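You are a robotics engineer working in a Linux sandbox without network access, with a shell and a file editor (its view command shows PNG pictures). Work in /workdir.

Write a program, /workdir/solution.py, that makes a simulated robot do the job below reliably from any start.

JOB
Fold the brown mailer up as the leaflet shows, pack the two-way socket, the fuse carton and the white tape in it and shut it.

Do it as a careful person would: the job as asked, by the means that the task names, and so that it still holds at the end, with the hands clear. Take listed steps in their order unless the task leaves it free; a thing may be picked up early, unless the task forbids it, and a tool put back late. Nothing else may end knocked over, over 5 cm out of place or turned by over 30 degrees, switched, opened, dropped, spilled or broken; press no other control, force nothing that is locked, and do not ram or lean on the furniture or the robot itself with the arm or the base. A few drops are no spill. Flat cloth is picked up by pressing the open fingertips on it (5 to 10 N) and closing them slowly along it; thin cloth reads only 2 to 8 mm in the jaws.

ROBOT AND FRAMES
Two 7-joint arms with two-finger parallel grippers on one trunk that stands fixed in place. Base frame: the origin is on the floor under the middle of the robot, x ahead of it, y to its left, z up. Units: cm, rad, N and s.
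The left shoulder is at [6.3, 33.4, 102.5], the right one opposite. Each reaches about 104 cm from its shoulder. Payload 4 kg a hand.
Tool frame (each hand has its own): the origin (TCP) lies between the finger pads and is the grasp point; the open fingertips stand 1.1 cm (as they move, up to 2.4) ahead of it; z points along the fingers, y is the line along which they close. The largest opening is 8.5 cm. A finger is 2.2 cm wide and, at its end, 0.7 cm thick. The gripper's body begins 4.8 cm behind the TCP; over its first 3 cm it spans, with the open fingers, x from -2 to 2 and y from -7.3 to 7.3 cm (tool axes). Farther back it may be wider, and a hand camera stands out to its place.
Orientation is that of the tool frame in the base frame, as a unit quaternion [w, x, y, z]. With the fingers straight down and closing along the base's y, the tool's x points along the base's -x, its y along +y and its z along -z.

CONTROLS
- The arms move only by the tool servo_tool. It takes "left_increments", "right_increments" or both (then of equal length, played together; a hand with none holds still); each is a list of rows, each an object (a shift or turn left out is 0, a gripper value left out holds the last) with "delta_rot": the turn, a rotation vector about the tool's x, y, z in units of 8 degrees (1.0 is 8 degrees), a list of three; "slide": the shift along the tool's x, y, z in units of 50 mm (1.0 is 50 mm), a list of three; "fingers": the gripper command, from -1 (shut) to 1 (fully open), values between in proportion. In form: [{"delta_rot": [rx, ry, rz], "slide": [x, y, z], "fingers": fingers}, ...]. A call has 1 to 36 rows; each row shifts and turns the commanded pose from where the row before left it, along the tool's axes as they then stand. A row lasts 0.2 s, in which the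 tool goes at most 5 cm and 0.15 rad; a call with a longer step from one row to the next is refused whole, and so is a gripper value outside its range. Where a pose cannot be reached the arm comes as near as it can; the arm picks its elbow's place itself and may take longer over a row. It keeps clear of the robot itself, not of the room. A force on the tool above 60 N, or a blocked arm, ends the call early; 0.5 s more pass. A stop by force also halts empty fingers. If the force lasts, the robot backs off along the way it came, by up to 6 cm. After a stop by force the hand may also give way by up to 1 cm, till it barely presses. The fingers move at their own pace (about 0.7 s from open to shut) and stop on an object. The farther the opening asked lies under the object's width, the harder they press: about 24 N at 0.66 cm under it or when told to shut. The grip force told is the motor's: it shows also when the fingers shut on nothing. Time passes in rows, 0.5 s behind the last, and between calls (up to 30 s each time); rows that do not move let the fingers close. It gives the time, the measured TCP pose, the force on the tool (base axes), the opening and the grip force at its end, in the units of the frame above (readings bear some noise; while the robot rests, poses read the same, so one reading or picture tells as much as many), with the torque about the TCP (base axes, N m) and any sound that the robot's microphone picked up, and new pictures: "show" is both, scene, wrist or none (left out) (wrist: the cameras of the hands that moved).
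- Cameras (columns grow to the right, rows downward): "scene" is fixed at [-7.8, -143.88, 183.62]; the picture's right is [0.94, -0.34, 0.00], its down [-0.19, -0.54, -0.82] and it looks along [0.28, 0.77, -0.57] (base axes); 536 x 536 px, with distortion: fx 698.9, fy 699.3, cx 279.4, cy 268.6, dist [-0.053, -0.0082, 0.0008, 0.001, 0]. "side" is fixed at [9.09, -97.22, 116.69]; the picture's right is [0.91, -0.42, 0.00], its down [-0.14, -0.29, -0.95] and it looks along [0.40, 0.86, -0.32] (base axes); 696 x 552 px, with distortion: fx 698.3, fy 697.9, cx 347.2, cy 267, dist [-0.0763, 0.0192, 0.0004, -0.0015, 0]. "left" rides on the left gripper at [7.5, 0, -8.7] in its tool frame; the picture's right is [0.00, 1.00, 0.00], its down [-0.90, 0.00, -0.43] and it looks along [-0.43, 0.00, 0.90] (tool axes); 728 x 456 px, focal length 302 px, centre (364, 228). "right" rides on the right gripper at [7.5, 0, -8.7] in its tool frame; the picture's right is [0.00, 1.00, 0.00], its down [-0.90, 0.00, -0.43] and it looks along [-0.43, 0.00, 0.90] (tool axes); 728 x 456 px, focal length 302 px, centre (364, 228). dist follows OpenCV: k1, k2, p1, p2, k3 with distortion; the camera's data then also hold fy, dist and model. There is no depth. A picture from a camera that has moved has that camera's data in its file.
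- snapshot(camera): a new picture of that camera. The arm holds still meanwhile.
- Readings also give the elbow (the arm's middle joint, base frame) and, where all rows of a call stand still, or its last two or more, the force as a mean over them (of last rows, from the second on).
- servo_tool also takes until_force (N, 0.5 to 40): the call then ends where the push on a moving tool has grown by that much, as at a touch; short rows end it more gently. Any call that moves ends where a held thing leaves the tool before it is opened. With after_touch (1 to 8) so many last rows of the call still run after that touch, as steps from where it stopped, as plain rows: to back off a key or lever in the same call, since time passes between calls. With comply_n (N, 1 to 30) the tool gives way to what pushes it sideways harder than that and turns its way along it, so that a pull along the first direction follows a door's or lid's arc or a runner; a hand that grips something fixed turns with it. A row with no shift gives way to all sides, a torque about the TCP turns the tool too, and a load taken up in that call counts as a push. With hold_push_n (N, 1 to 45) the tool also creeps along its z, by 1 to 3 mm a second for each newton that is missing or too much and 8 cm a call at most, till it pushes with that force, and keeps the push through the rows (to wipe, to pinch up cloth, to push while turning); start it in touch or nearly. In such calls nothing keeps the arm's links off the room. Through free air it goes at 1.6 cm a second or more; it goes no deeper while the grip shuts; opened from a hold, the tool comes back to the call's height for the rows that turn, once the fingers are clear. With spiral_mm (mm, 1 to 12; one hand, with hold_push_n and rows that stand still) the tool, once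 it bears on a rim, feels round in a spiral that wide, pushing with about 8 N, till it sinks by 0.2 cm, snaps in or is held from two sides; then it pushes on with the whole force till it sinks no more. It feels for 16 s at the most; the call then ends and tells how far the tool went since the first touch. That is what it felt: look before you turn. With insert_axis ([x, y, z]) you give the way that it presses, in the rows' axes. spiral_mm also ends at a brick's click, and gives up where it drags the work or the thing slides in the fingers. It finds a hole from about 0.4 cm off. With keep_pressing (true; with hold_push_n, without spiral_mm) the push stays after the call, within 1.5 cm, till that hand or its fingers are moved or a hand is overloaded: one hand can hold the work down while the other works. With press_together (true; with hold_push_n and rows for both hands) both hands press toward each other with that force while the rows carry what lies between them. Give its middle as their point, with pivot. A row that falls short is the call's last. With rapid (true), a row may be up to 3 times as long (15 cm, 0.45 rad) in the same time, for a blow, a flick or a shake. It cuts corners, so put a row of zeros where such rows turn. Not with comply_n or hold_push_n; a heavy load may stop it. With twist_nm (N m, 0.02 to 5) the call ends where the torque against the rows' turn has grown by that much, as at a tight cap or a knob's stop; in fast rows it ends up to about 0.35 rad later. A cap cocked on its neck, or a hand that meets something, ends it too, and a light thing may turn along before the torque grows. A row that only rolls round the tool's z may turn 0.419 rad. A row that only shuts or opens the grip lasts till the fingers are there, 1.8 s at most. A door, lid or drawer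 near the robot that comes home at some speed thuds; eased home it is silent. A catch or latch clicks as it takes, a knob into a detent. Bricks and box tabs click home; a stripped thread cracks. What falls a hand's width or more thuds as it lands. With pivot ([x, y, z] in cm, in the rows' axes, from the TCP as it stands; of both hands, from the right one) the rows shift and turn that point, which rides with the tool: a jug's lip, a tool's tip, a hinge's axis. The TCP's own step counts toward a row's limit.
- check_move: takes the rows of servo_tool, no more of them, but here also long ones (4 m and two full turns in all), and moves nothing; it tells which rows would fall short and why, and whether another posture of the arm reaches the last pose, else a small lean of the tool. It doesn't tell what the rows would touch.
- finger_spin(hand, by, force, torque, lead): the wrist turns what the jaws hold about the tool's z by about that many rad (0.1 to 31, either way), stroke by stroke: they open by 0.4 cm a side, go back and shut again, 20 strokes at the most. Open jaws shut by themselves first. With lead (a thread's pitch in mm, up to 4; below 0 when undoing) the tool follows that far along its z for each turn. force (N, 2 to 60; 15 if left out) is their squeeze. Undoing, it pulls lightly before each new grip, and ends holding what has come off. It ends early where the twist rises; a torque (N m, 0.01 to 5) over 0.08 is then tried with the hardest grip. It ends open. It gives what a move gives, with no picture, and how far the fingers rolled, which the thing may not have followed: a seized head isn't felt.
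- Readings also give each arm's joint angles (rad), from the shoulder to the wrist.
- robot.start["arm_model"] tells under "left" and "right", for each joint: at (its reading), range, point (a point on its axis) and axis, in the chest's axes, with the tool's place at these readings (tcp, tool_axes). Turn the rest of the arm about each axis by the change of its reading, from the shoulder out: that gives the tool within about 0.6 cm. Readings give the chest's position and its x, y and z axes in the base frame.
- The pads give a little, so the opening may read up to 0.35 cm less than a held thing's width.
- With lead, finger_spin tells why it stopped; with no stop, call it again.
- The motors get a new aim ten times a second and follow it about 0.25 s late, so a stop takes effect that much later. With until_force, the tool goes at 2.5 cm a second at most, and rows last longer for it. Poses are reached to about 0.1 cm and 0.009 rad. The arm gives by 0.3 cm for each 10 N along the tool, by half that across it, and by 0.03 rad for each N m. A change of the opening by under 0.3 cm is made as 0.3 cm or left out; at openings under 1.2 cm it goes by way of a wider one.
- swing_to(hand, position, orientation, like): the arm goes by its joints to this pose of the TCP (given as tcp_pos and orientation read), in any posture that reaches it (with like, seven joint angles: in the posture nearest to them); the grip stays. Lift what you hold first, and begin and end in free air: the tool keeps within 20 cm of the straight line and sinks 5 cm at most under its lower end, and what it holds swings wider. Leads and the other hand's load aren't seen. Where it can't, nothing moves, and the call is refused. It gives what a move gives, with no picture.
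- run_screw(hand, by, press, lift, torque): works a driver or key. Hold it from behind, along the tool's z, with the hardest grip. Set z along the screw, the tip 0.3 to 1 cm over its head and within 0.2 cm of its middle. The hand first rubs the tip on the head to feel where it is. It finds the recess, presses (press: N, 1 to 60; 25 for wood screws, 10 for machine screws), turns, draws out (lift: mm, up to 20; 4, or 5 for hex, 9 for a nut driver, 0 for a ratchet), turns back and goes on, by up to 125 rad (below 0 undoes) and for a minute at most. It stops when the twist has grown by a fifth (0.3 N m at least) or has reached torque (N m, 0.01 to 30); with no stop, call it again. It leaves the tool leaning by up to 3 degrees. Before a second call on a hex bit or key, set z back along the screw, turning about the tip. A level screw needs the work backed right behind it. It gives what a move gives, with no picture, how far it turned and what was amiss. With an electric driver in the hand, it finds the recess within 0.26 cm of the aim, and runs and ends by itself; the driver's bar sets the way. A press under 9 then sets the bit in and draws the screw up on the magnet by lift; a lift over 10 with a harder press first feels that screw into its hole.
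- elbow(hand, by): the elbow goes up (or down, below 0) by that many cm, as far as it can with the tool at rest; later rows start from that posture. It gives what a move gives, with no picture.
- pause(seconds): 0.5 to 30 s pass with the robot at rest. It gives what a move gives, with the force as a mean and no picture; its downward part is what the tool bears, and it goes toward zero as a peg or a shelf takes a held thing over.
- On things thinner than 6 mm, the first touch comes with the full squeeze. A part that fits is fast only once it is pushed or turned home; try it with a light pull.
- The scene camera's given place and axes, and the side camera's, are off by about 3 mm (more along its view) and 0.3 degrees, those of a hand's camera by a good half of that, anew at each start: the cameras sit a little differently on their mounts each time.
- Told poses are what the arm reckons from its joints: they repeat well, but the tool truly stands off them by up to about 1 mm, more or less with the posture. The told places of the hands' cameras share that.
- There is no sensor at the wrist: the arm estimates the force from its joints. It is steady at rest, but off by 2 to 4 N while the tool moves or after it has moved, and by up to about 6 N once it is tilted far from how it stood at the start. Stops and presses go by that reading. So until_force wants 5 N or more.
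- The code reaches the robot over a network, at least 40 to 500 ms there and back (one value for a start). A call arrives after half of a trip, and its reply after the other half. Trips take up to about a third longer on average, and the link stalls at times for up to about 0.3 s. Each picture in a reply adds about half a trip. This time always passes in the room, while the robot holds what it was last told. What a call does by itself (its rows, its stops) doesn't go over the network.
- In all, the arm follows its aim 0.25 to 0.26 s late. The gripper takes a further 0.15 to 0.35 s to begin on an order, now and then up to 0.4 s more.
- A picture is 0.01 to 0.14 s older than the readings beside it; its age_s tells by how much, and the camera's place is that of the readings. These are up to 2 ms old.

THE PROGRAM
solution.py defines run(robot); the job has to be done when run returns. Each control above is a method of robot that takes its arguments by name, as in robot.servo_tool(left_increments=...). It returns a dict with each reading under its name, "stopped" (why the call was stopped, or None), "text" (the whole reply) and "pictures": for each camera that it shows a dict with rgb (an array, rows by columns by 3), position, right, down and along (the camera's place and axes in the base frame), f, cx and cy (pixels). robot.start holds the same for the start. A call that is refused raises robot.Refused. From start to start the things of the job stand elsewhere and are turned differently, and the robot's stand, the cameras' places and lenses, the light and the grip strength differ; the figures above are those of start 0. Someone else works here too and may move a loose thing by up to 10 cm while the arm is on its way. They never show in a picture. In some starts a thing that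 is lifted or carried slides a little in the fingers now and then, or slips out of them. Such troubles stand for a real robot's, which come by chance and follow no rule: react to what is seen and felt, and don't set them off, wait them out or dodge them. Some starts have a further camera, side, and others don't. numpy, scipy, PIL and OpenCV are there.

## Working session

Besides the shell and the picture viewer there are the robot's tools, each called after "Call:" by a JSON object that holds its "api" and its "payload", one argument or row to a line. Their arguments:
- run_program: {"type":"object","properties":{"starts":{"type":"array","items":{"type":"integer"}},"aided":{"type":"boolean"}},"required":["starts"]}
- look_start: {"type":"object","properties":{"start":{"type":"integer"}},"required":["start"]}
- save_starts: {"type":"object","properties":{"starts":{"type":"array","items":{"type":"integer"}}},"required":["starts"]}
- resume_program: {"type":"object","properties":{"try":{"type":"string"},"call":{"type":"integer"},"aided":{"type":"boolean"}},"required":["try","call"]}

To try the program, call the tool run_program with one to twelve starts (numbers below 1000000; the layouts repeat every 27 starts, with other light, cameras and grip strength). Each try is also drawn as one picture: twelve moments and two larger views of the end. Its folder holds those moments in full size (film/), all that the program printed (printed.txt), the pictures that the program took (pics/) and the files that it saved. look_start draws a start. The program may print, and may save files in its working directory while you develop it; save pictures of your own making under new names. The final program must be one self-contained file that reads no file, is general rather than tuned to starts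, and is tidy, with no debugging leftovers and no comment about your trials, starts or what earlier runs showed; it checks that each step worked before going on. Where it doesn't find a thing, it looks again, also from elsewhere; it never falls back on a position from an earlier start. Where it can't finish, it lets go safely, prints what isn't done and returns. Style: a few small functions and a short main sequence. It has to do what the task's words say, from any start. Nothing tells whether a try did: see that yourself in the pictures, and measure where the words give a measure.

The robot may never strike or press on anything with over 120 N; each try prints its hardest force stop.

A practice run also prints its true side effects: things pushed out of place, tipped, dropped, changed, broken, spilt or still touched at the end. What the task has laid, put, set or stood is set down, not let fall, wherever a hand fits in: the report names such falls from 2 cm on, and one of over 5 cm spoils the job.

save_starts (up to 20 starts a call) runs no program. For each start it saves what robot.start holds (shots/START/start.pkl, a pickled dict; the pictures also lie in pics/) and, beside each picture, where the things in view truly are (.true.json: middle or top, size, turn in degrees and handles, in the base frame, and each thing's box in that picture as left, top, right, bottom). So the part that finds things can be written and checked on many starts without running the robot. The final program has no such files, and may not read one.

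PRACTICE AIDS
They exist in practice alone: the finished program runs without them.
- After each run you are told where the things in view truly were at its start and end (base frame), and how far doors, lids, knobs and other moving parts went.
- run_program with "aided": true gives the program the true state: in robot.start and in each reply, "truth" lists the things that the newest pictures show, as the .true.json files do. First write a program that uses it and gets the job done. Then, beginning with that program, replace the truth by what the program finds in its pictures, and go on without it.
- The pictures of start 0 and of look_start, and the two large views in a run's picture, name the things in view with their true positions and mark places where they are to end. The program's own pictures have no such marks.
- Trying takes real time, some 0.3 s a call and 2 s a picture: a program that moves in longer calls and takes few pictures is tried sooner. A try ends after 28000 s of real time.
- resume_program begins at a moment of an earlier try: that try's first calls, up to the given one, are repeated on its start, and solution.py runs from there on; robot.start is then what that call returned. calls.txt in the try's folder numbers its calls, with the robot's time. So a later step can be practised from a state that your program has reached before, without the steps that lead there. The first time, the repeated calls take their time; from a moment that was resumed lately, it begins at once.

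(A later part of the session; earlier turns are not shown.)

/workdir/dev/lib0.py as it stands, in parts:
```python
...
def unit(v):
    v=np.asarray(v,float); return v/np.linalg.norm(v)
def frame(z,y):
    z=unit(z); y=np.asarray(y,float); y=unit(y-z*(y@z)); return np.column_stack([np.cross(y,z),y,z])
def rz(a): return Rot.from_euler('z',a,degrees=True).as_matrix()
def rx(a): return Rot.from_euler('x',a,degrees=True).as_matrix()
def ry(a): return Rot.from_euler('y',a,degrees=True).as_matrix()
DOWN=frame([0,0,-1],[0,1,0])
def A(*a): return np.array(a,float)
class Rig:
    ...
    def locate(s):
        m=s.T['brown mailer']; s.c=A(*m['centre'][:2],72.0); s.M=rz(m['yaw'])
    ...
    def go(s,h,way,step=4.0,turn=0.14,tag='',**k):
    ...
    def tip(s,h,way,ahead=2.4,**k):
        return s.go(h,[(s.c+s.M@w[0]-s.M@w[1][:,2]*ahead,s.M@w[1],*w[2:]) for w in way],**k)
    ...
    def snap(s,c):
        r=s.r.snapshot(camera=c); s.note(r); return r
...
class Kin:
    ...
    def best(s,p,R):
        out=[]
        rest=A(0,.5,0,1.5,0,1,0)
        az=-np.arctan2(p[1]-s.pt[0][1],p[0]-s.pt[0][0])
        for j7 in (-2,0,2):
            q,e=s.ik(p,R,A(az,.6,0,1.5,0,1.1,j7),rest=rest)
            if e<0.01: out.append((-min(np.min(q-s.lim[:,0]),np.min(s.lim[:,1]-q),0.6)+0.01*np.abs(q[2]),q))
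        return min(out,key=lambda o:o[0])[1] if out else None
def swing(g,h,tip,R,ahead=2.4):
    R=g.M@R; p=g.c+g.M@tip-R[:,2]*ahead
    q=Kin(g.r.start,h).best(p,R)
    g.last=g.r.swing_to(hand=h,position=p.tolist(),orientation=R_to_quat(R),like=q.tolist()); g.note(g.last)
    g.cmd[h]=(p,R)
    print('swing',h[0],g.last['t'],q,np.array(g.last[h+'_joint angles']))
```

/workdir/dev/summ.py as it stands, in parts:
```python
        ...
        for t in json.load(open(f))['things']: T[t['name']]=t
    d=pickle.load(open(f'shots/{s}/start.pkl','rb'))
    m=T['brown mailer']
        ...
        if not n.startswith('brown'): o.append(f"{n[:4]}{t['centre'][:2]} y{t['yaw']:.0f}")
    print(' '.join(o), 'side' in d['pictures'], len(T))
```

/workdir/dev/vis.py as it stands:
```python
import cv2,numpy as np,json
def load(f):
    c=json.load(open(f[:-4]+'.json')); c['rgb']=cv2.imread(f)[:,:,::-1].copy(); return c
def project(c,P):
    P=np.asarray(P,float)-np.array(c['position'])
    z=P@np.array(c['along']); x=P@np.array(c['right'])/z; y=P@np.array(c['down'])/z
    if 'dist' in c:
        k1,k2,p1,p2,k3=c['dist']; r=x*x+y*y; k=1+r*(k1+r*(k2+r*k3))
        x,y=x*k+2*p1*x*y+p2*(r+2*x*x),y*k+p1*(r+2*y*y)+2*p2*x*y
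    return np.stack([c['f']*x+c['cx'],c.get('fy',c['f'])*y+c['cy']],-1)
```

Call:
{"api": "run_program", "payload": {
  "starts": [13],
  "aided": true
}}

```text
start 13: the program ran to its end; ended at 26 s after 8 calls; force stops 0; side effects: order box is still touched; order box front is still touched; picture: runs/013_start13/film.png
truly, at the start (base frame, cm): brown mailer middle [53.1, -6.8, 72.2], turned -88.0 degrees; two-way socket middle [58.7, -30.3, 73.3], turned 30.0 degrees; brown mailer inside top [53.5, -6.8, 72.3], turned -88.0 degrees; fuse carton middle [80.9, -22.7, 72.9], turned -116.0 degrees; white tape middle [66.5, 26.6, 72.9], turned -165.0 degrees; brown mailer right wall top middle [53.7, -23.2, 72.2], turned to -0.0 degrees (shut 90.0, open 0.0); brown mailer right inner wall middle [53.8, -26.7, 72.2], turned to -0.0 degrees (shut 90.0, open 0.0); brown mailer right front ear middle [44.9, -19.0, 72.2], turned to -0.0 degrees (shut 90.0, open 0.0); brown mailer right outer wall middle [53.6, -19.8, 72.2], turned to 0.0 degrees (shut 90.0, open 0.0); brown mailer right back ear middle [62.2, -18.5, 72.1], turned to 0.0 degrees (shut 90.0, open 0.0); brown mailer left inner wall middle [52.5, 13.1, 72.2], turned to -0.0 degrees (shut 90.0, open 0.0); brown mailer front wall middle [44.4, -7.1, 72.2], turned to -0.0 degrees (shut 90.0, open 0.0); brown mailer left wall top middle [52.6, 9.7, 72.2], turned to -0.0 degrees (shut 90.0, open 0.0); brown mailer left outer wall middle [52.7, 6.2, 72.2], turned to -0.0 degrees (shut 90.0, open 0.0); brown mailer left front ear middle [44.1, 4.9, 72.2], turned to -0.0 degrees (shut 90.0, open 0.0); brown mailer back wall middle [61.9, -6.5, 72.1], turned to 0.0 degrees (shut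 90.0, open 0.0)
truly, at the end (base frame, cm): brown mailer middle [46.1, -7.2, 72.1], turned -79.0 degrees; two-way socket middle [57.8, -30.2, 73.0], turned 41.0 degrees; brown mailer inside top [46.5, -7.1, 72.3], turned -79.0 degrees; fuse carton middle [80.9, -22.7, 72.9], turned -116.0 degrees; white tape middle [66.5, 26.6, 72.9], turned -165.0 degrees; brown mailer front wall middle [37.5, -8.8, 72.1], turned to 0.0 degrees (shut 90.0, open 0.0); brown mailer left front ear middle [35.3, 3.0, 72.2], turned to 0.2 degrees (shut 90.0, open 0.0); brown mailer left outer wall middle [43.6, 5.6, 72.1], turned to 0.0 degrees (shut 90.0, open 0.0); brown mailer left wall top middle [43.0, 9.0, 72.2], turned to 0.0 degrees (shut 90.0, open 0.0); brown mailer left inner wall middle [42.3, 12.4, 72.2], turned to 0.0 degrees (shut 90.0, open 0.0); brown mailer back wall middle [54.8, -5.5, 72.2], turned to 0.0 degrees (shut 90.0, open 0.0); brown mailer left back ear middle [52.3, 6.3, 72.2], turned to 0.0 degrees (shut 90.0, open 0.0); brown mailer right front ear middle [39.9, -20.6, 72.2], turned to 0.0 degrees (shut 90.0, open 0.0); brown mailer right outer wall middle [48.6, -19.9, 72.2], turned to 0.0 degrees (shut 90.0, open 0.0); brown mailer right back ear middle [56.9, -17.3, 72.2], turned to 0.3 degrees (shut 90.0, open 0.0); brown mailer right wall top middle [49.3, -23.3, 72.2], turned to 0.0 degrees (shut 90.0, open 0.0)
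truly, parts that move: brown mailer right wall top turns from 90 (shut) to 0 (open) degrees: -0 at the start, -0 to -0 on the way, 0 at the end; brown mailer right inner wall turns from 90 (shut) to 0 (open) degrees: -0 at the start, -0 to -0 on the way, -0 at the end; brown mailer right front ear turns from 90 (shut) to 0 (open) degrees: -0 at the start, -0 to -0 on the way, 0 at the end; brown mailer right outer wall turns from 90 (shut) to 0 (open) degrees: 0 at the start, 0 to 0 on the way, 0 at the end; brown mailer right back ear turns from 90 (shut) to 0 (open) degrees: 0 at the start, 0 to 0.3 on the way, 0.3 at the end; brown mailer left inner wall turns from 90 (shut) to 0 (open) degrees: -0 at the start, -0 to -0 on the way, 0 at the end; brown mailer front wall turns from 90 (shut) to 0 (open) degrees: -0 at the start, -0 to -0 on the way, 0 at the end; brown mailer left wall top turns from 90 (shut) to 0 (open) degrees: -0 at the start, -0 to -0 on the way, 0 at the end
 r 1.4 e [ 0.04 -0.06 -0.01] 0.2 F [-0.81 -0.37  1.  ] w 0.0 M[0.  0.  0.2] y-88 t0  
swing l 14.6 [ 0.26  0.56 -0.09  1.57 -0.57  0.9  -1.61] [ 0.28  0.55 -0.08  1.58 -0.58  0.89 -1.6 ]
 l 16.9 e [-0.   -0.01  0.01] 0.0 F [ 0.88 -0.73  0.9 ] w 8.52 M[0.  0.  0.2] y-88 t0  
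 l 18.6 e [ 0.01 -0.    0.64] 0.2 F [-3.74 -3.87 12.4 ] w 8.55 M[0.  0.  0.1] y-88 t0  
 l 21.0 e [0.07 0.54 0.56] 1.0 F [-0.94  4.64  9.9 ] w 8.67 M[ 0.19 -3.11  0.1 ] y-83 t0  
 l 23.5 e [0.05 0.35 0.57] 1.0 F [2.34 3.92 6.6 ] w 8.67 M[ 0.16 -7.01  0.1 ] y-79 t0  
 l 25.1 e [0.04 0.34 1.19] 1.1 F [-1.43  1.95 25.3 ] w 8.67 M[ 0.16 -7.01  0.1 ] y-79 t0
```

```bash
cd /workdir; cat > dev/t3.py <<'E'
def camat(g,h,pc,target,right):
    look=unit(target-pc); Rt=frame(look,right)@ry(25.5)
    return pc-Rt@A(7.5,0,-8.7),Rt
def run(robot):
    g=Rig(robot); g.c=np.zeros(3)
    # left hand vertical, looked at by the right camera
    P=A(48,8,92)
    swing(g,'right',A(45,-25,95),frame([0,1,-0.5],[1,0,0]),0)
    swing(g,'left',P,rz(180)@DOWN,0)
    for w in (8.5,0):
      for yaw in (180,90):
        g.go('left',[(P,rz(yaw)@DOWN,w),(P,rz(yaw)@DOWN,w),(P,rz(yaw)@DOWN,w),(P,rz(yaw)@DOWN,w)])
        g.go('right',[(*camat(g,'right',P+A(0,-21,3),P+A(0,0,3),A(1,0,0)),8.5)])
        g.snap('right')
E
cat dev/lib0.py dev/t3.py > solution.py; python3 - <<'E'
import sys,pickle; sys.path.insert(0,'dev')
from lib0 import *
exec(open('dev/t3.py').read())
d=pickle.load(open('shots/13/start.pkl','rb'))
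P=A(48,8,92)
for r in (1,-1):
    p,R=camat(0,0,P+A(0,-21,3),P+A(0,0,3),A(r,0,0)); print(p,R[:,2],Kin(d,'right').best(p,R))
E
```

```text
[48.   -1.92 91.98] [0.   0.9  0.43] None
[48.   -1.92 98.02] [ 0.    0.9  -0.43] [-0.02  0.62 -0.14  1.92 -1.32  1.1  -0.69]
```

```bash
cd /workdir; sed -i 's/P+A(0,-21,3),P+A(0,0,3),A(1,0,0)/P+A(0,-22,0),P+A(0,0,0),A(-1,0,0)/; s/frame(\[0,1,-0.5\],\[1,0,0\])/frame([0,1,-0.5],[-1,0,0])/' dev/t3.py; cat dev/lib0.py dev/t3.py > solution.py
```

```text
(no output)
```

Call:
{"api": "run_program", "payload": {
  "starts": [13],
  "aided": true
}}

```text
start 13: the program ran to its end; ended at 43 s after 14 calls; force stops 0; side effects: none; picture: runs/014_start13/film.png
truly, at the start (base frame, cm): brown mailer middle [53.1, -6.8, 72.2], turned -88.0 degrees; two-way socket middle [58.7, -30.3, 73.3], turned 30.0 degrees; brown mailer inside top [53.5, -6.8, 72.3], turned -88.0 degrees; fuse carton middle [80.9, -22.7, 72.9], turned -116.0 degrees; white tape middle [66.5, 26.6, 72.9], turned -165.0 degrees; brown mailer right wall top middle [53.7, -23.2, 72.2], turned to -0.0 degrees (shut 90.0, open 0.0); brown mailer right inner wall middle [53.8, -26.7, 72.2], turned to -0.0 degrees (shut 90.0, open 0.0); brown mailer right front ear middle [44.9, -19.0, 72.2], turned to -0.0 degrees (shut 90.0, open 0.0); brown mailer right outer wall middle [53.6, -19.8, 72.2], turned to 0.0 degrees (shut 90.0, open 0.0); brown mailer right back ear middle [62.2, -18.5, 72.1], turned to 0.0 degrees (shut 90.0, open 0.0); brown mailer left inner wall middle [52.5, 13.1, 72.2], turned to -0.0 degrees (shut 90.0, open 0.0); brown mailer front wall middle [44.4, -7.1, 72.2], turned to -0.0 degrees (shut 90.0, open 0.0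); brown mailer left wall top middle [52.6, 9.7, 72.2], turned to -0.0 degrees (shut 90.0, open 0.0); brown mailer left outer wall middle [52.7, 6.2, 72.2], turned to -0.0 degrees (shut 90.0, open 0.0); brown mailer left front ear middle [44.1, 4.9, 72.2], turned to -0.0 degrees (shut 90.0, open 0.0); brown mailer back wall middle [61.9, -6.5, 72.1], turned to 0.0 degrees (shut 90.0, open 0.0)
truly, at the end (base frame, cm): brown mailer middle [53.1, -6.8, 72.2], turned -88.0 degrees; two-way socket middle [58.7, -30.3, 73.3], turned 30.0 degrees; brown mailer inside top [53.5, -6.8, 72.3], turned -88.0 degrees; fuse carton middle [80.9, -22.7, 72.9], turned -116.0 degrees; white tape middle [66.5, 26.6, 72.9], turned -165.0 degrees; brown mailer left wall top middle [52.6, 9.7, 72.2], turned to -0.0 degrees (shut 90.0, open 0.0); brown mailer left outer wall middle [52.7, 6.2, 72.2], turned to -0.0 degrees (shut 90.0, open 0.0); brown mailer left front ear middle [44.1, 4.9, 72.2], turned to -0.0 degrees (shut 90.0, open 0.0); brown mailer left inner wall middle [52.5, 13.1, 72.2], turned to -0.0 degrees (shut 90.0, open 0.0); brown mailer front wall middle [44.4, -7.1, 72.2], turned to -0.0 degrees (shut 90.0, open 0.0); brown mailer left back ear middle [61.4, 5.5, 72.1], turned to 0.0 degrees (shut 90.0, open 0.0); brown mailer back wall middle [61.9, -6.5, 72.1], turned to 0.0 degrees (shut 90.0, open 0.0); brown mailer right front ear middle [44.9, -19.0, 72.2], turned to -0.0 degrees (shut 90.0, open 0.0); brown mailer right outer wall middle [53.6, -19.8, 72.2], turned to 0.0 degrees (shut 90.0, open 0.0); brown mailer left lid wing middle [70.2, 4.8, 72.1], turned to 0.0 degrees (shut 90.0, open 0.0); brown mailer right back ear middle [62.2, -18.5, 72.1],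 turned to 0.0 degrees (shut 90.0, open 0.0)
truly, parts that move: brown mailer right wall top turns from 90 (shut) to 0 (open) degrees: -0 at the start, -0 to -0 on the way, -0 at the end; brown mailer right inner wall turns from 90 (shut) to 0 (open) degrees: -0 at the start, -0 to -0 on the way, -0 at the end; brown mailer right front ear turns from 90 (shut) to 0 (open) degrees: -0 at the start, -0 to -0 on the way, -0 at the end; brown mailer right outer wall turns from 90 (shut) to 0 (open) degrees: 0 at the start, 0 to 0 on the way, 0 at the end; brown mailer right back ear turns from 90 (shut) to 0 (open) degrees: 0 at the start, 0 to 0 on the way, 0 at the end; brown mailer left inner wall turns from 90 (shut) to 0 (open) degrees: -0 at the start, -0 to -0 on the way, -0 at the end; brown mailer front wall turns from 90 (shut) to 0 (open) degrees: -0 at the start, -0 to -0 on the way, -0 at the end; brown mailer left wall top turns from 90 (shut) to 0 (open) degrees: -0 at the start, -0 to -0 on the way, -0 at the end
swing r 10.0 [-0.58  0.69 -0.16  1.88 -0.89  1.34 -0.57] [-0.57  0.69 -0.15  1.88 -0.89  1.35 -0.57]
swing l 20.2 [ 0.53  0.54  0.    1.55 -0.    1.05 -0.53] [ 0.55  0.54  0.02  1.55 -0.01  1.06 -0.52]
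 l 21.9 e [ 0.04 -0.02 -0.03] 0.4 F [-0.9  0.5  1.8] w 8.52 M[53.1 -6.8 72.2] y-88 t0  
 r 24.4 e [-0.02  0.02  0.03] 0.2 F [-4.1  4.5  2.6] w 8.52 M[53.1 -6.8 72.2] y-88 t0  
 l 29.0 e [0.03 0.02 0.  ] 0.4 F [-0.6 -0.3  2.2] w 8.52 M[53.1 -6.8 72.2] y-88 t0  
 r 30.1 e [ 0.   -0.03  0.01] 0.2 F [-4.1  4.4  2.6] w 8.52 M[53.1 -6.8 72.2] y-88 t0  
 l 34.8 e [-0.03  0.01  0.  ] 0.4 F [-0.6  0.4  1.1] w 0.0 M[53.1 -6.8 72.2] y-88 t0  
 r 35.9 e [ 0.   -0.03  0.01] 0.2 F [-4.2  4.4  2.6] w 8.52 M[53.1 -6.8 72.2] y-88 t0  
 l 40.6 e [ 0.04  0.   -0.03] 0.2 F [-1.7 -0.6  0.8] w 0.0 M[53.1 -6.8 72.2] y-88 t0  
 r 41.7 e [ 0.   -0.03  0.01] 0.2 F [-4.2  4.4  2.6] w 8.52 M[53.1 -6.8 72.2] y-88 t0
```

```bash
cd /workdir; python3 - <<'E'
import cv2,numpy as np,glob
r=sorted(glob.glob('/workdir/runs/*'))[-1]
fs=sorted(glob.glob(r+'/pics/*right.png'))[1:]
ims=[cv2.resize(cv2.rotate(cv2.imread(f)[0:330,214:514],cv2.ROTATE_180)[::-1,::-1].copy(),None,fx=2.2,fy=2.2,interpolation=cv2.INTER_CUBIC) for f in fs]
ims=[(255*(i/255.)**0.6).astype(np.uint8) for i in ims]
cv2.imwrite('/workdir/dev/m.png',np.vstack([np.hstack(ims[0:2]),np.hstack(ims[2:4])]))
E
```

```text
(no output)
```

View /workdir/dev/m.png

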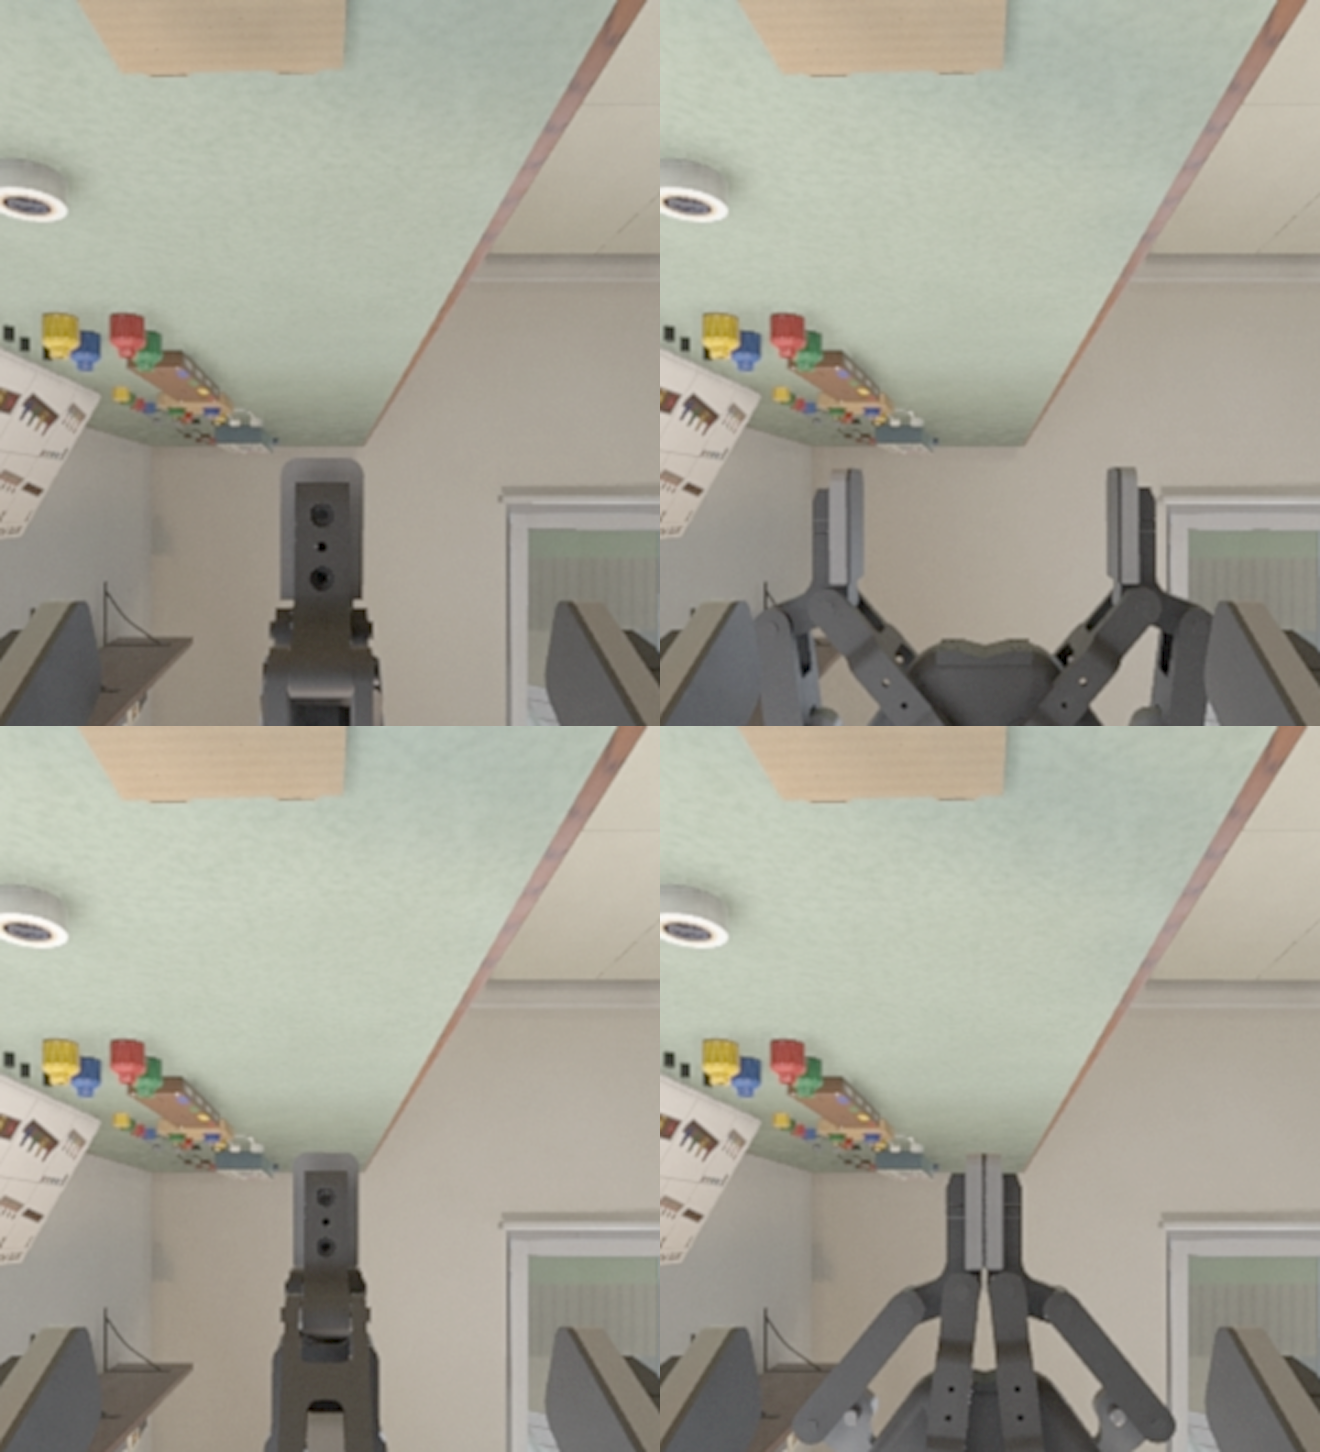

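```bash
cd /workdir; cat > dev/t2.py <<'E'
def run(robot):
    g=Rig(robot); g.locate()
    g.go('right',[(A(45,-35,100),DOWN,0)])
    RL=D
    g.tip('left',[(A(-20,-16,12),RL,8.5),(A(-20,-16,1),RL,8.5)],1.1)
    g.tip('left',[(A(-20,-16,-0.8),RL,8.5)],1.1,step=0.5)
    g.tip('left',[(A(-22,-16,-0.8),RL,8.5)],1.1,step=0.5)
    g.tip('left',[(A(-18,-16,-0.8),RL,8.5)],1.1,step=0.5)
    g.tip('left',[(A(-18,-16,3),RL,8.5),(A(0,2,3),RL,8.5),(A(0,2,1),RL,8.5)],1.1)
    g.tip('left',[(A(0,2,-0.5),RL,8.5)],1.1,step=0.5)
    g.tip('left',[(A(0,-1,-0.5),RL,8.5)],1.1,step=0.5)
    g.tip('left',[(A(-3,-1,-0.5),RL,8.5)],1.1,step=0.5)
    g.tip('left',[(A(-3,-1,3),RL,8.5),(A(-5,-1,3),ry(-25)@D,8.5),(A(-5,-1,3),ry(-25)@D,0)],1.1)
    g.locate()
    RL=ry(-25)@D
    g.tip('left',[(A(-2,0,2),RL,0)])
    g.tip('left',[(A(-2,0,-1.3),RL,0)],step=0.5)
    U=3
    R,w,low,lead=rx(3)@rz(90)@D,8.5,A(0,4.95,1.1),A(0,4.25,1.1)
    e=-11.95
    def P(v,z): return (A(U,v-(R@lead)[1],z-(R@low)[2]),R,w)
    g.tip('right',[P(e-2,8),P(e-1,1),P(e-0.7,-0.1)],0,step=2)
    g.tip('right',[P(e+0.9,-0.1)],0,step=0.3)
    for z in (0.3,0.7,1.2,1.8,2.4,3,3.6):
        g.tip('right',[P(e+0.9+z*z/12.6,z)],0,step=0.15)
    g.snap('left')
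    g.tip('right',[P(e-2,2)],0,step=1)
E
cat dev/lib0.py dev/t2.py > solution.py
```

```text
(no output)
```

Call:
{"api": "run_program", "payload": {
  "starts": [13],
  "aided": true
}}

```text
start 13: the program ran to its end; ended at 51 s after 23 calls; force stops 0; side effects: order box is still touched; picture: runs/015_start13/film.png
truly, at the start (base frame, cm): brown mailer middle [53.1, -6.8, 72.2], turned -88.0 degrees; two-way socket middle [58.7, -30.3, 73.3], turned 30.0 degrees; brown mailer inside top [53.5, -6.8, 72.3], turned -88.0 degrees; fuse carton middle [80.9, -22.7, 72.9], turned -116.0 degrees; white tape middle [66.5, 26.6, 72.9], turned -165.0 degrees; brown mailer right wall top middle [53.7, -23.2, 72.2], turned to -0.0 degrees (shut 90.0, open 0.0); brown mailer right inner wall middle [53.8, -26.7, 72.2], turned to -0.0 degrees (shut 90.0, open 0.0); brown mailer right front ear middle [44.9, -19.0, 72.2], turned to -0.0 degrees (shut 90.0, open 0.0); brown mailer right outer wall middle [53.6, -19.8, 72.2], turned to 0.0 degrees (shut 90.0, open 0.0); brown mailer right back ear middle [62.2, -18.5, 72.1], turned to 0.0 degrees (shut 90.0, open 0.0); brown mailer left inner wall middle [52.5, 13.1, 72.2], turned to -0.0 degrees (shut 90.0, open 0.0); brown mailer front wall middle [44.4, -7.1, 72.2], turned to -0.0 degrees (shut 90.0, open 0.0); brown mailer left wall top middle [52.6, 9.7, 72.2], turned to -0.0 degrees (shut 90.0, open 0.0); brown mailer left outer wall middle [52.7, 6.2, 72.2], turned to -0.0 degrees (shut 90.0, open 0.0); brown mailer left front ear middle [44.1, 4.9, 72.2], turned to -0.0 degrees (shut 90.0, open 0.0); brown mailer back wall middle [61.9, -6.5, 72.1], turned to 0.0 degrees (shut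 90.0, open 0.0)
truly, at the end (base frame, cm): brown mailer middle [51.0, -5.7, 72.1], turned -86.0 degrees; two-way socket middle [57.9, -30.1, 73.2], turned 32.0 degrees; brown mailer inside top [51.4, -5.7, 72.3], turned -86.0 degrees; fuse carton middle [80.9, -22.7, 72.9], turned -116.0 degrees; white tape middle [66.5, 26.6, 72.9], turned -165.0 degrees; brown mailer front wall middle [42.3, -6.3, 72.4], turned to 4.4 degrees (shut 90.0, open 0.0); brown mailer back wall middle [59.8, -5.2, 72.1], turned to 0.0 degrees (shut 90.0, open 0.0); brown mailer right front ear middle [43.1, -18.3, 72.4], turned to 0.0 degrees (shut 90.0, open 0.0); brown mailer left outer wall middle [50.2, 7.2, 72.2], turned to 0.3 degrees (shut 90.0, open 0.0); brown mailer left back ear middle [58.9, 6.8, 72.2], turned to 0.2 degrees (shut 90.0, open 0.0); brown mailer left front ear middle [41.6, 5.7, 72.4], turned to 0.2 degrees (shut 90.0, open 0.0); brown mailer left wall top middle [50.0, 10.7, 72.2], turned to 0.0 degrees (shut 90.0, open 0.0); brown mailer right outer wall middle [51.8, -18.7, 72.2], turned to 0.0 degrees (shut 90.0, open 0.0); brown mailer left inner wall middle [49.7, 14.1, 72.2], turned to 0.0 degrees (shut 90.0, open 0.0); brown mailer right wall top middle [52.0, -22.2, 72.2], turned to -0.0 degrees (shut 90.0, open 0.0); brown mailer right back ear middle [60.4, -17.2, 72.2], turned to 0.0 degrees (shut 90.0, open 0.0)
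truly, parts that move: brown mailer right wall top turns from 90 (shut) to 0 (open) degrees: -0 at the start, -0 to -0 on the way, -0 at the end; brown mailer right inner wall turns from 90 (shut) to 0 (open) degrees: -0 at the start, -0 to -0 on the way, -0 at the end; brown mailer right front ear turns from 90 (shut) to 0 (open) degrees: -0 at the start, -0 to -0 on the way, 0 at the end; brown mailer right outer wall turns from 90 (shut) to 0 (open) degrees: 0 at the start, 0 to 0 on the way, 0 at the end; brown mailer right back ear turns from 90 (shut) to 0 (open) degrees: 0 at the start, 0 to 0 on the way, 0 at the end; brown mailer left inner wall turns from 90 (shut) to 0 (open) degrees: -0 at the start, -0 to -0 on the way, 0 at the end; brown mailer front wall turns from 90 (shut) to 0 (open) degrees: -0 at the start, -0 to 20.6 on the way, 4.4 at the end; brown mailer left wall top turns from 90 (shut) to 0 (open) degrees: -0 at the start, -0 to -0 on the way, 0 at the end
 r 1.4 e [ 0.03 -0.07  0.06] 0.1 F [-0.71 -0.38  0.4 ] w 0.0 M[0.  0.  0.2] y-88 t0  
 l 5.1 e [ 0.06  0.05 -0.04] 0.3 F [-0.53 -0.98  1.4 ] w 8.52 M[0.  0.  0.2] y-88 t0  
 l 6.9 e [0.11 0.09 0.78] 0.2 F [ 0.08 -3.3  22.  ] w 8.55 M[0.  0.  0.2] y-88 t0  
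 l 8.6 e [0.99 0.14 0.68] 1.5 F [12.89 -3.45 17.4 ] w 8.64 M[0.  0.  0.2] y-88 t0  
 l 11.2 e [-0.59  0.19  0.69] 1.3 F [-13.48  -2.13  19.8 ] w 8.67 M[0.  0.  0.2] y-88 t0  
 l 14.1 e [ 0.09  0.07 -0.01] 0.1 F [-0.09 -2.5   0.3 ] w 8.52 M[0.  0.  0.2] y-88 t0  
 l 15.6 e [0.13 0.15 0.77] 0.2 F [-3.7  -5.77 12.  ] w 8.55 M[0.  0.  0.1] y-88 t0  
 l 18.0 e [0.14 0.54 0.72] 0.7 F [-1.28  3.35  8.7 ] w 8.67 M[ 0.22 -2.21  0.1 ] y-86 t0  
 l 20.1 e [0.62 0.2  0.68] 1.2 F [ 5.47 -0.89 10.5 ] w 8.67 M[-1.19 -2.46  0.1 ] y-87 t0  
 l 23.4 e [ 0.03  0.1  -0.07] 0.3 F [ 0.19 -0.21  1.6 ] w 0.0 M[-1.29 -2.46  0.2 ] y-87 t0  
 l 25.3 e [ 0.04 -0.08 -0.05] 0.2 F [ 0.05 -0.9   0.4 ] w 0.0 M[0.  0.  0.2] y-87 t0  
 l 27.7 e [-0.01  0.08  1.62] 0.9 F [-9.2  -7.33 31.3 ] w 0.0 M[0.  0.  0.1] y-87 t0  
 r 33.0 e [-0.01 -0.04  0.02] 0.4 F [ 0.74 -1.14  2.3 ] w 8.52 M[ 0.1  -0.01  0.1 ] y-87 t0  
 r 35.2 e [ 0.09 -0.55 -0.01] 0.9 F [ 1.95 -8.71  3.6 ] w 8.55 M[0.11 0.19 0.1 ] y-87 t0  
 r 36.8 e [ 0.1  -0.46 -0.15] 0.8 F [ 3.   -9.67 -0.5 ] w 8.55 M[0.12 0.29 0.1 ] y-87 t0 fw=2 
 r 38.3 e [ 0.11 -0.45 -0.17] 0.8 F [ 3.34 -8.89 -1.9 ] w 8.55 M[0.12 0.29 0.1 ] y-87 t0 fw=6 
 r 40.0 e [ 0.15 -0.45 -0.2 ] 0.8 F [ 4.37 -8.24 -1.5 ] w 8.55 M[0.12 0.29 0.1 ] y-87 t0 fw=10 
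 r 42.0 e [ 0.16 -0.42 -0.27] 0.8 F [ 2.69 -9.85 -1.7 ] w 8.52 M[0.12 0.39 0.1 ] y-86 t0 fw=15 
 r 43.9 e [ 0.12 -0.38 -0.19] 0.8 F [ 3.31 -9.49 -1.5 ] w 8.55 M[0.12 0.39 0.1 ] y-86 t0 fw=21 
 r 45.9 e [0.02 0.02 0.03] 0.2 F [ 1.16 -0.86 -0.5 ] w 8.52 M[0.12 0.39 0.1 ] y-86 t0 fw=4 
 r 47.9 e [ 0.19 -0.03 -0.15] 0.4 F [-0.65 -0.87  0.  ] w 8.52 M[0.12 0.39 0.1 ] y-86 t0 fw=4 
 r 50.6 e [ 0.13 -0.04 -0.14] 0.4 F [-0.27  0.52  1.3 ] w 8.52 M[0.12 0.39 0.1 ] y-86 t0 fw=4
```

```bash
cd /workdir; head -14 $(ls -d runs/* | tail -1)/printed.txt
```

```text
 r 1.4 e [ 0.03 -0.07  0.06] 0.1 F [-0.71 -0.38  0.4 ] w 0.0 M[0.  0.  0.2] y-88 t0  
 l 5.1 e [ 0.06  0.05 -0.04] 0.3 F [-0.53 -0.98  1.4 ] w 8.52 M[0.  0.  0.2] y-88 t0  
 l 6.9 e [0.11 0.09 0.78] 0.2 F [ 0.08 -3.3  22.  ] w 8.55 M[0.  0.  0.2] y-88 t0  
 l 8.6 e [0.99 0.14 0.68] 1.5 F [12.89 -3.45 17.4 ] w 8.64 M[0.  0.  0.2] y-88 t0  
 l 11.2 e [-0.59  0.19  0.69] 1.3 F [-13.48  -2.13  19.8 ] w 8.67 M[0.  0.  0.2] y-88 t0  
 l 14.1 e [ 0.09  0.07 -0.01] 0.1 F [-0.09 -2.5   0.3 ] w 8.52 M[0.  0.  0.2] y-88 t0  
 l 15.6 e [0.13 0.15 0.77] 0.2 F [-3.7  -5.77 12.  ] w 8.55 M[0.  0.  0.1] y-88 t0  
 l 18.0 e [0.14 0.54 0.72] 0.7 F [-1.28  3.35  8.7 ] w 8.67 M[ 0.22 -2.21  0.1 ] y-86 t0  
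 l 20.1 e [0.62 0.2  0.68] 1.2 F [ 5.47 -0.89 10.5 ] w 8.67 M[-1.19 -2.46  0.1 ] y-87 t0  
 l 23.4 e [ 0.03  0.1  -0.07] 0.3 F [ 0.19 -0.21  1.6 ] w 0.0 M[-1.29 -2.46  0.2 ] y-87 t0  
 l 25.3 e [ 0.04 -0.08 -0.05] 0.2 F [ 0.05 -0.9   0.4 ] w 0.0 M[0.  0.  0.2] y-87 t0  
 l 27.7 e [-0.01  0.08  1.62] 0.9 F [-9.2  -7.33 31.3 ] w 0.0 M[0.  0.  0.1] y-87 t0  
 r 33.0 e [-0.01 -0.04  0.02] 0.4 F [ 0.74 -1.14  2.3 ] w 8.52 M[ 0.1  -0.01  0.1 ] y-87 t0  
 r 35.2 e [ 0.09 -0.55 -0.01] 0.9 F [ 1.95 -8.71  3.6 ] w 8.55 M[0.11 0.19 0.1 ] y-87 t0  
```

```bash
cd /workdir; cat > dev/maps.py <<'E'
import sys,pickle; sys.path.insert(0,'/workdir/dev')
from vis import *
S=2.6
y,x=np.meshgrid(np.arange(70,-65,-1/S),np.arange(115,5,-1/S))
P=np.stack([x,y,x*0+72.0],-1)
tiles=[]
for s in range(27):
    d=pickle.load(open(f'shots/{s}/start.pkl','rb'))
    o=np.zeros(x.shape+(3,),np.uint8); good=np.zeros(x.shape,bool)
    for n in ('side','scene','left','right'):
        c=d['pictures'][n]; q=project(c,P).astype(np.float32)
        im=cv2.remap(c['rgb'],q[...,0],q[...,1],cv2.INTER_LINEAR).astype(int)
        front=((P-np.array(c['position']))@np.array(c['along']))>0.75*np.linalg.norm(P-np.array(c['position']),axis=-1)*(0.7 if n in('left','right') else 1)
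        g=((im[...,1]>im[...,0]+2)&(im[...,1]>im[...,2]+8)|((im[...,0]>im[...,2]*1.45)&(im[...,0]>110)))&front
        m=(g&~good)|((im.sum(-1)>0)&front&(o.sum(-1)==0))
        o[m]=im[m]; good|=g
    o=o[:,:,::-1].copy()
    for X in (20,40,60,80): cv2.line(o,(0,int((115-X)*S)),(o.shape[1],int((115-X)*S)),(255,0,0),1)
    for Y in (-40,0,40): cv2.line(o,(int((70-Y)*S),0),(int((70-Y)*S),o.shape[0]),(255,0,0),1)
    cv2.putText(o,str(s),(5,25),0,0.9,(0,0,255),2); tiles.append(o)
tiles+= [o*0]*3
cv2.imwrite('dev/m.png',np.vstack([np.hstack(tiles[i:i+5]) for i in range(0,30,5)]))
E
python3 dev/maps.py
```

```text
(no output)
```

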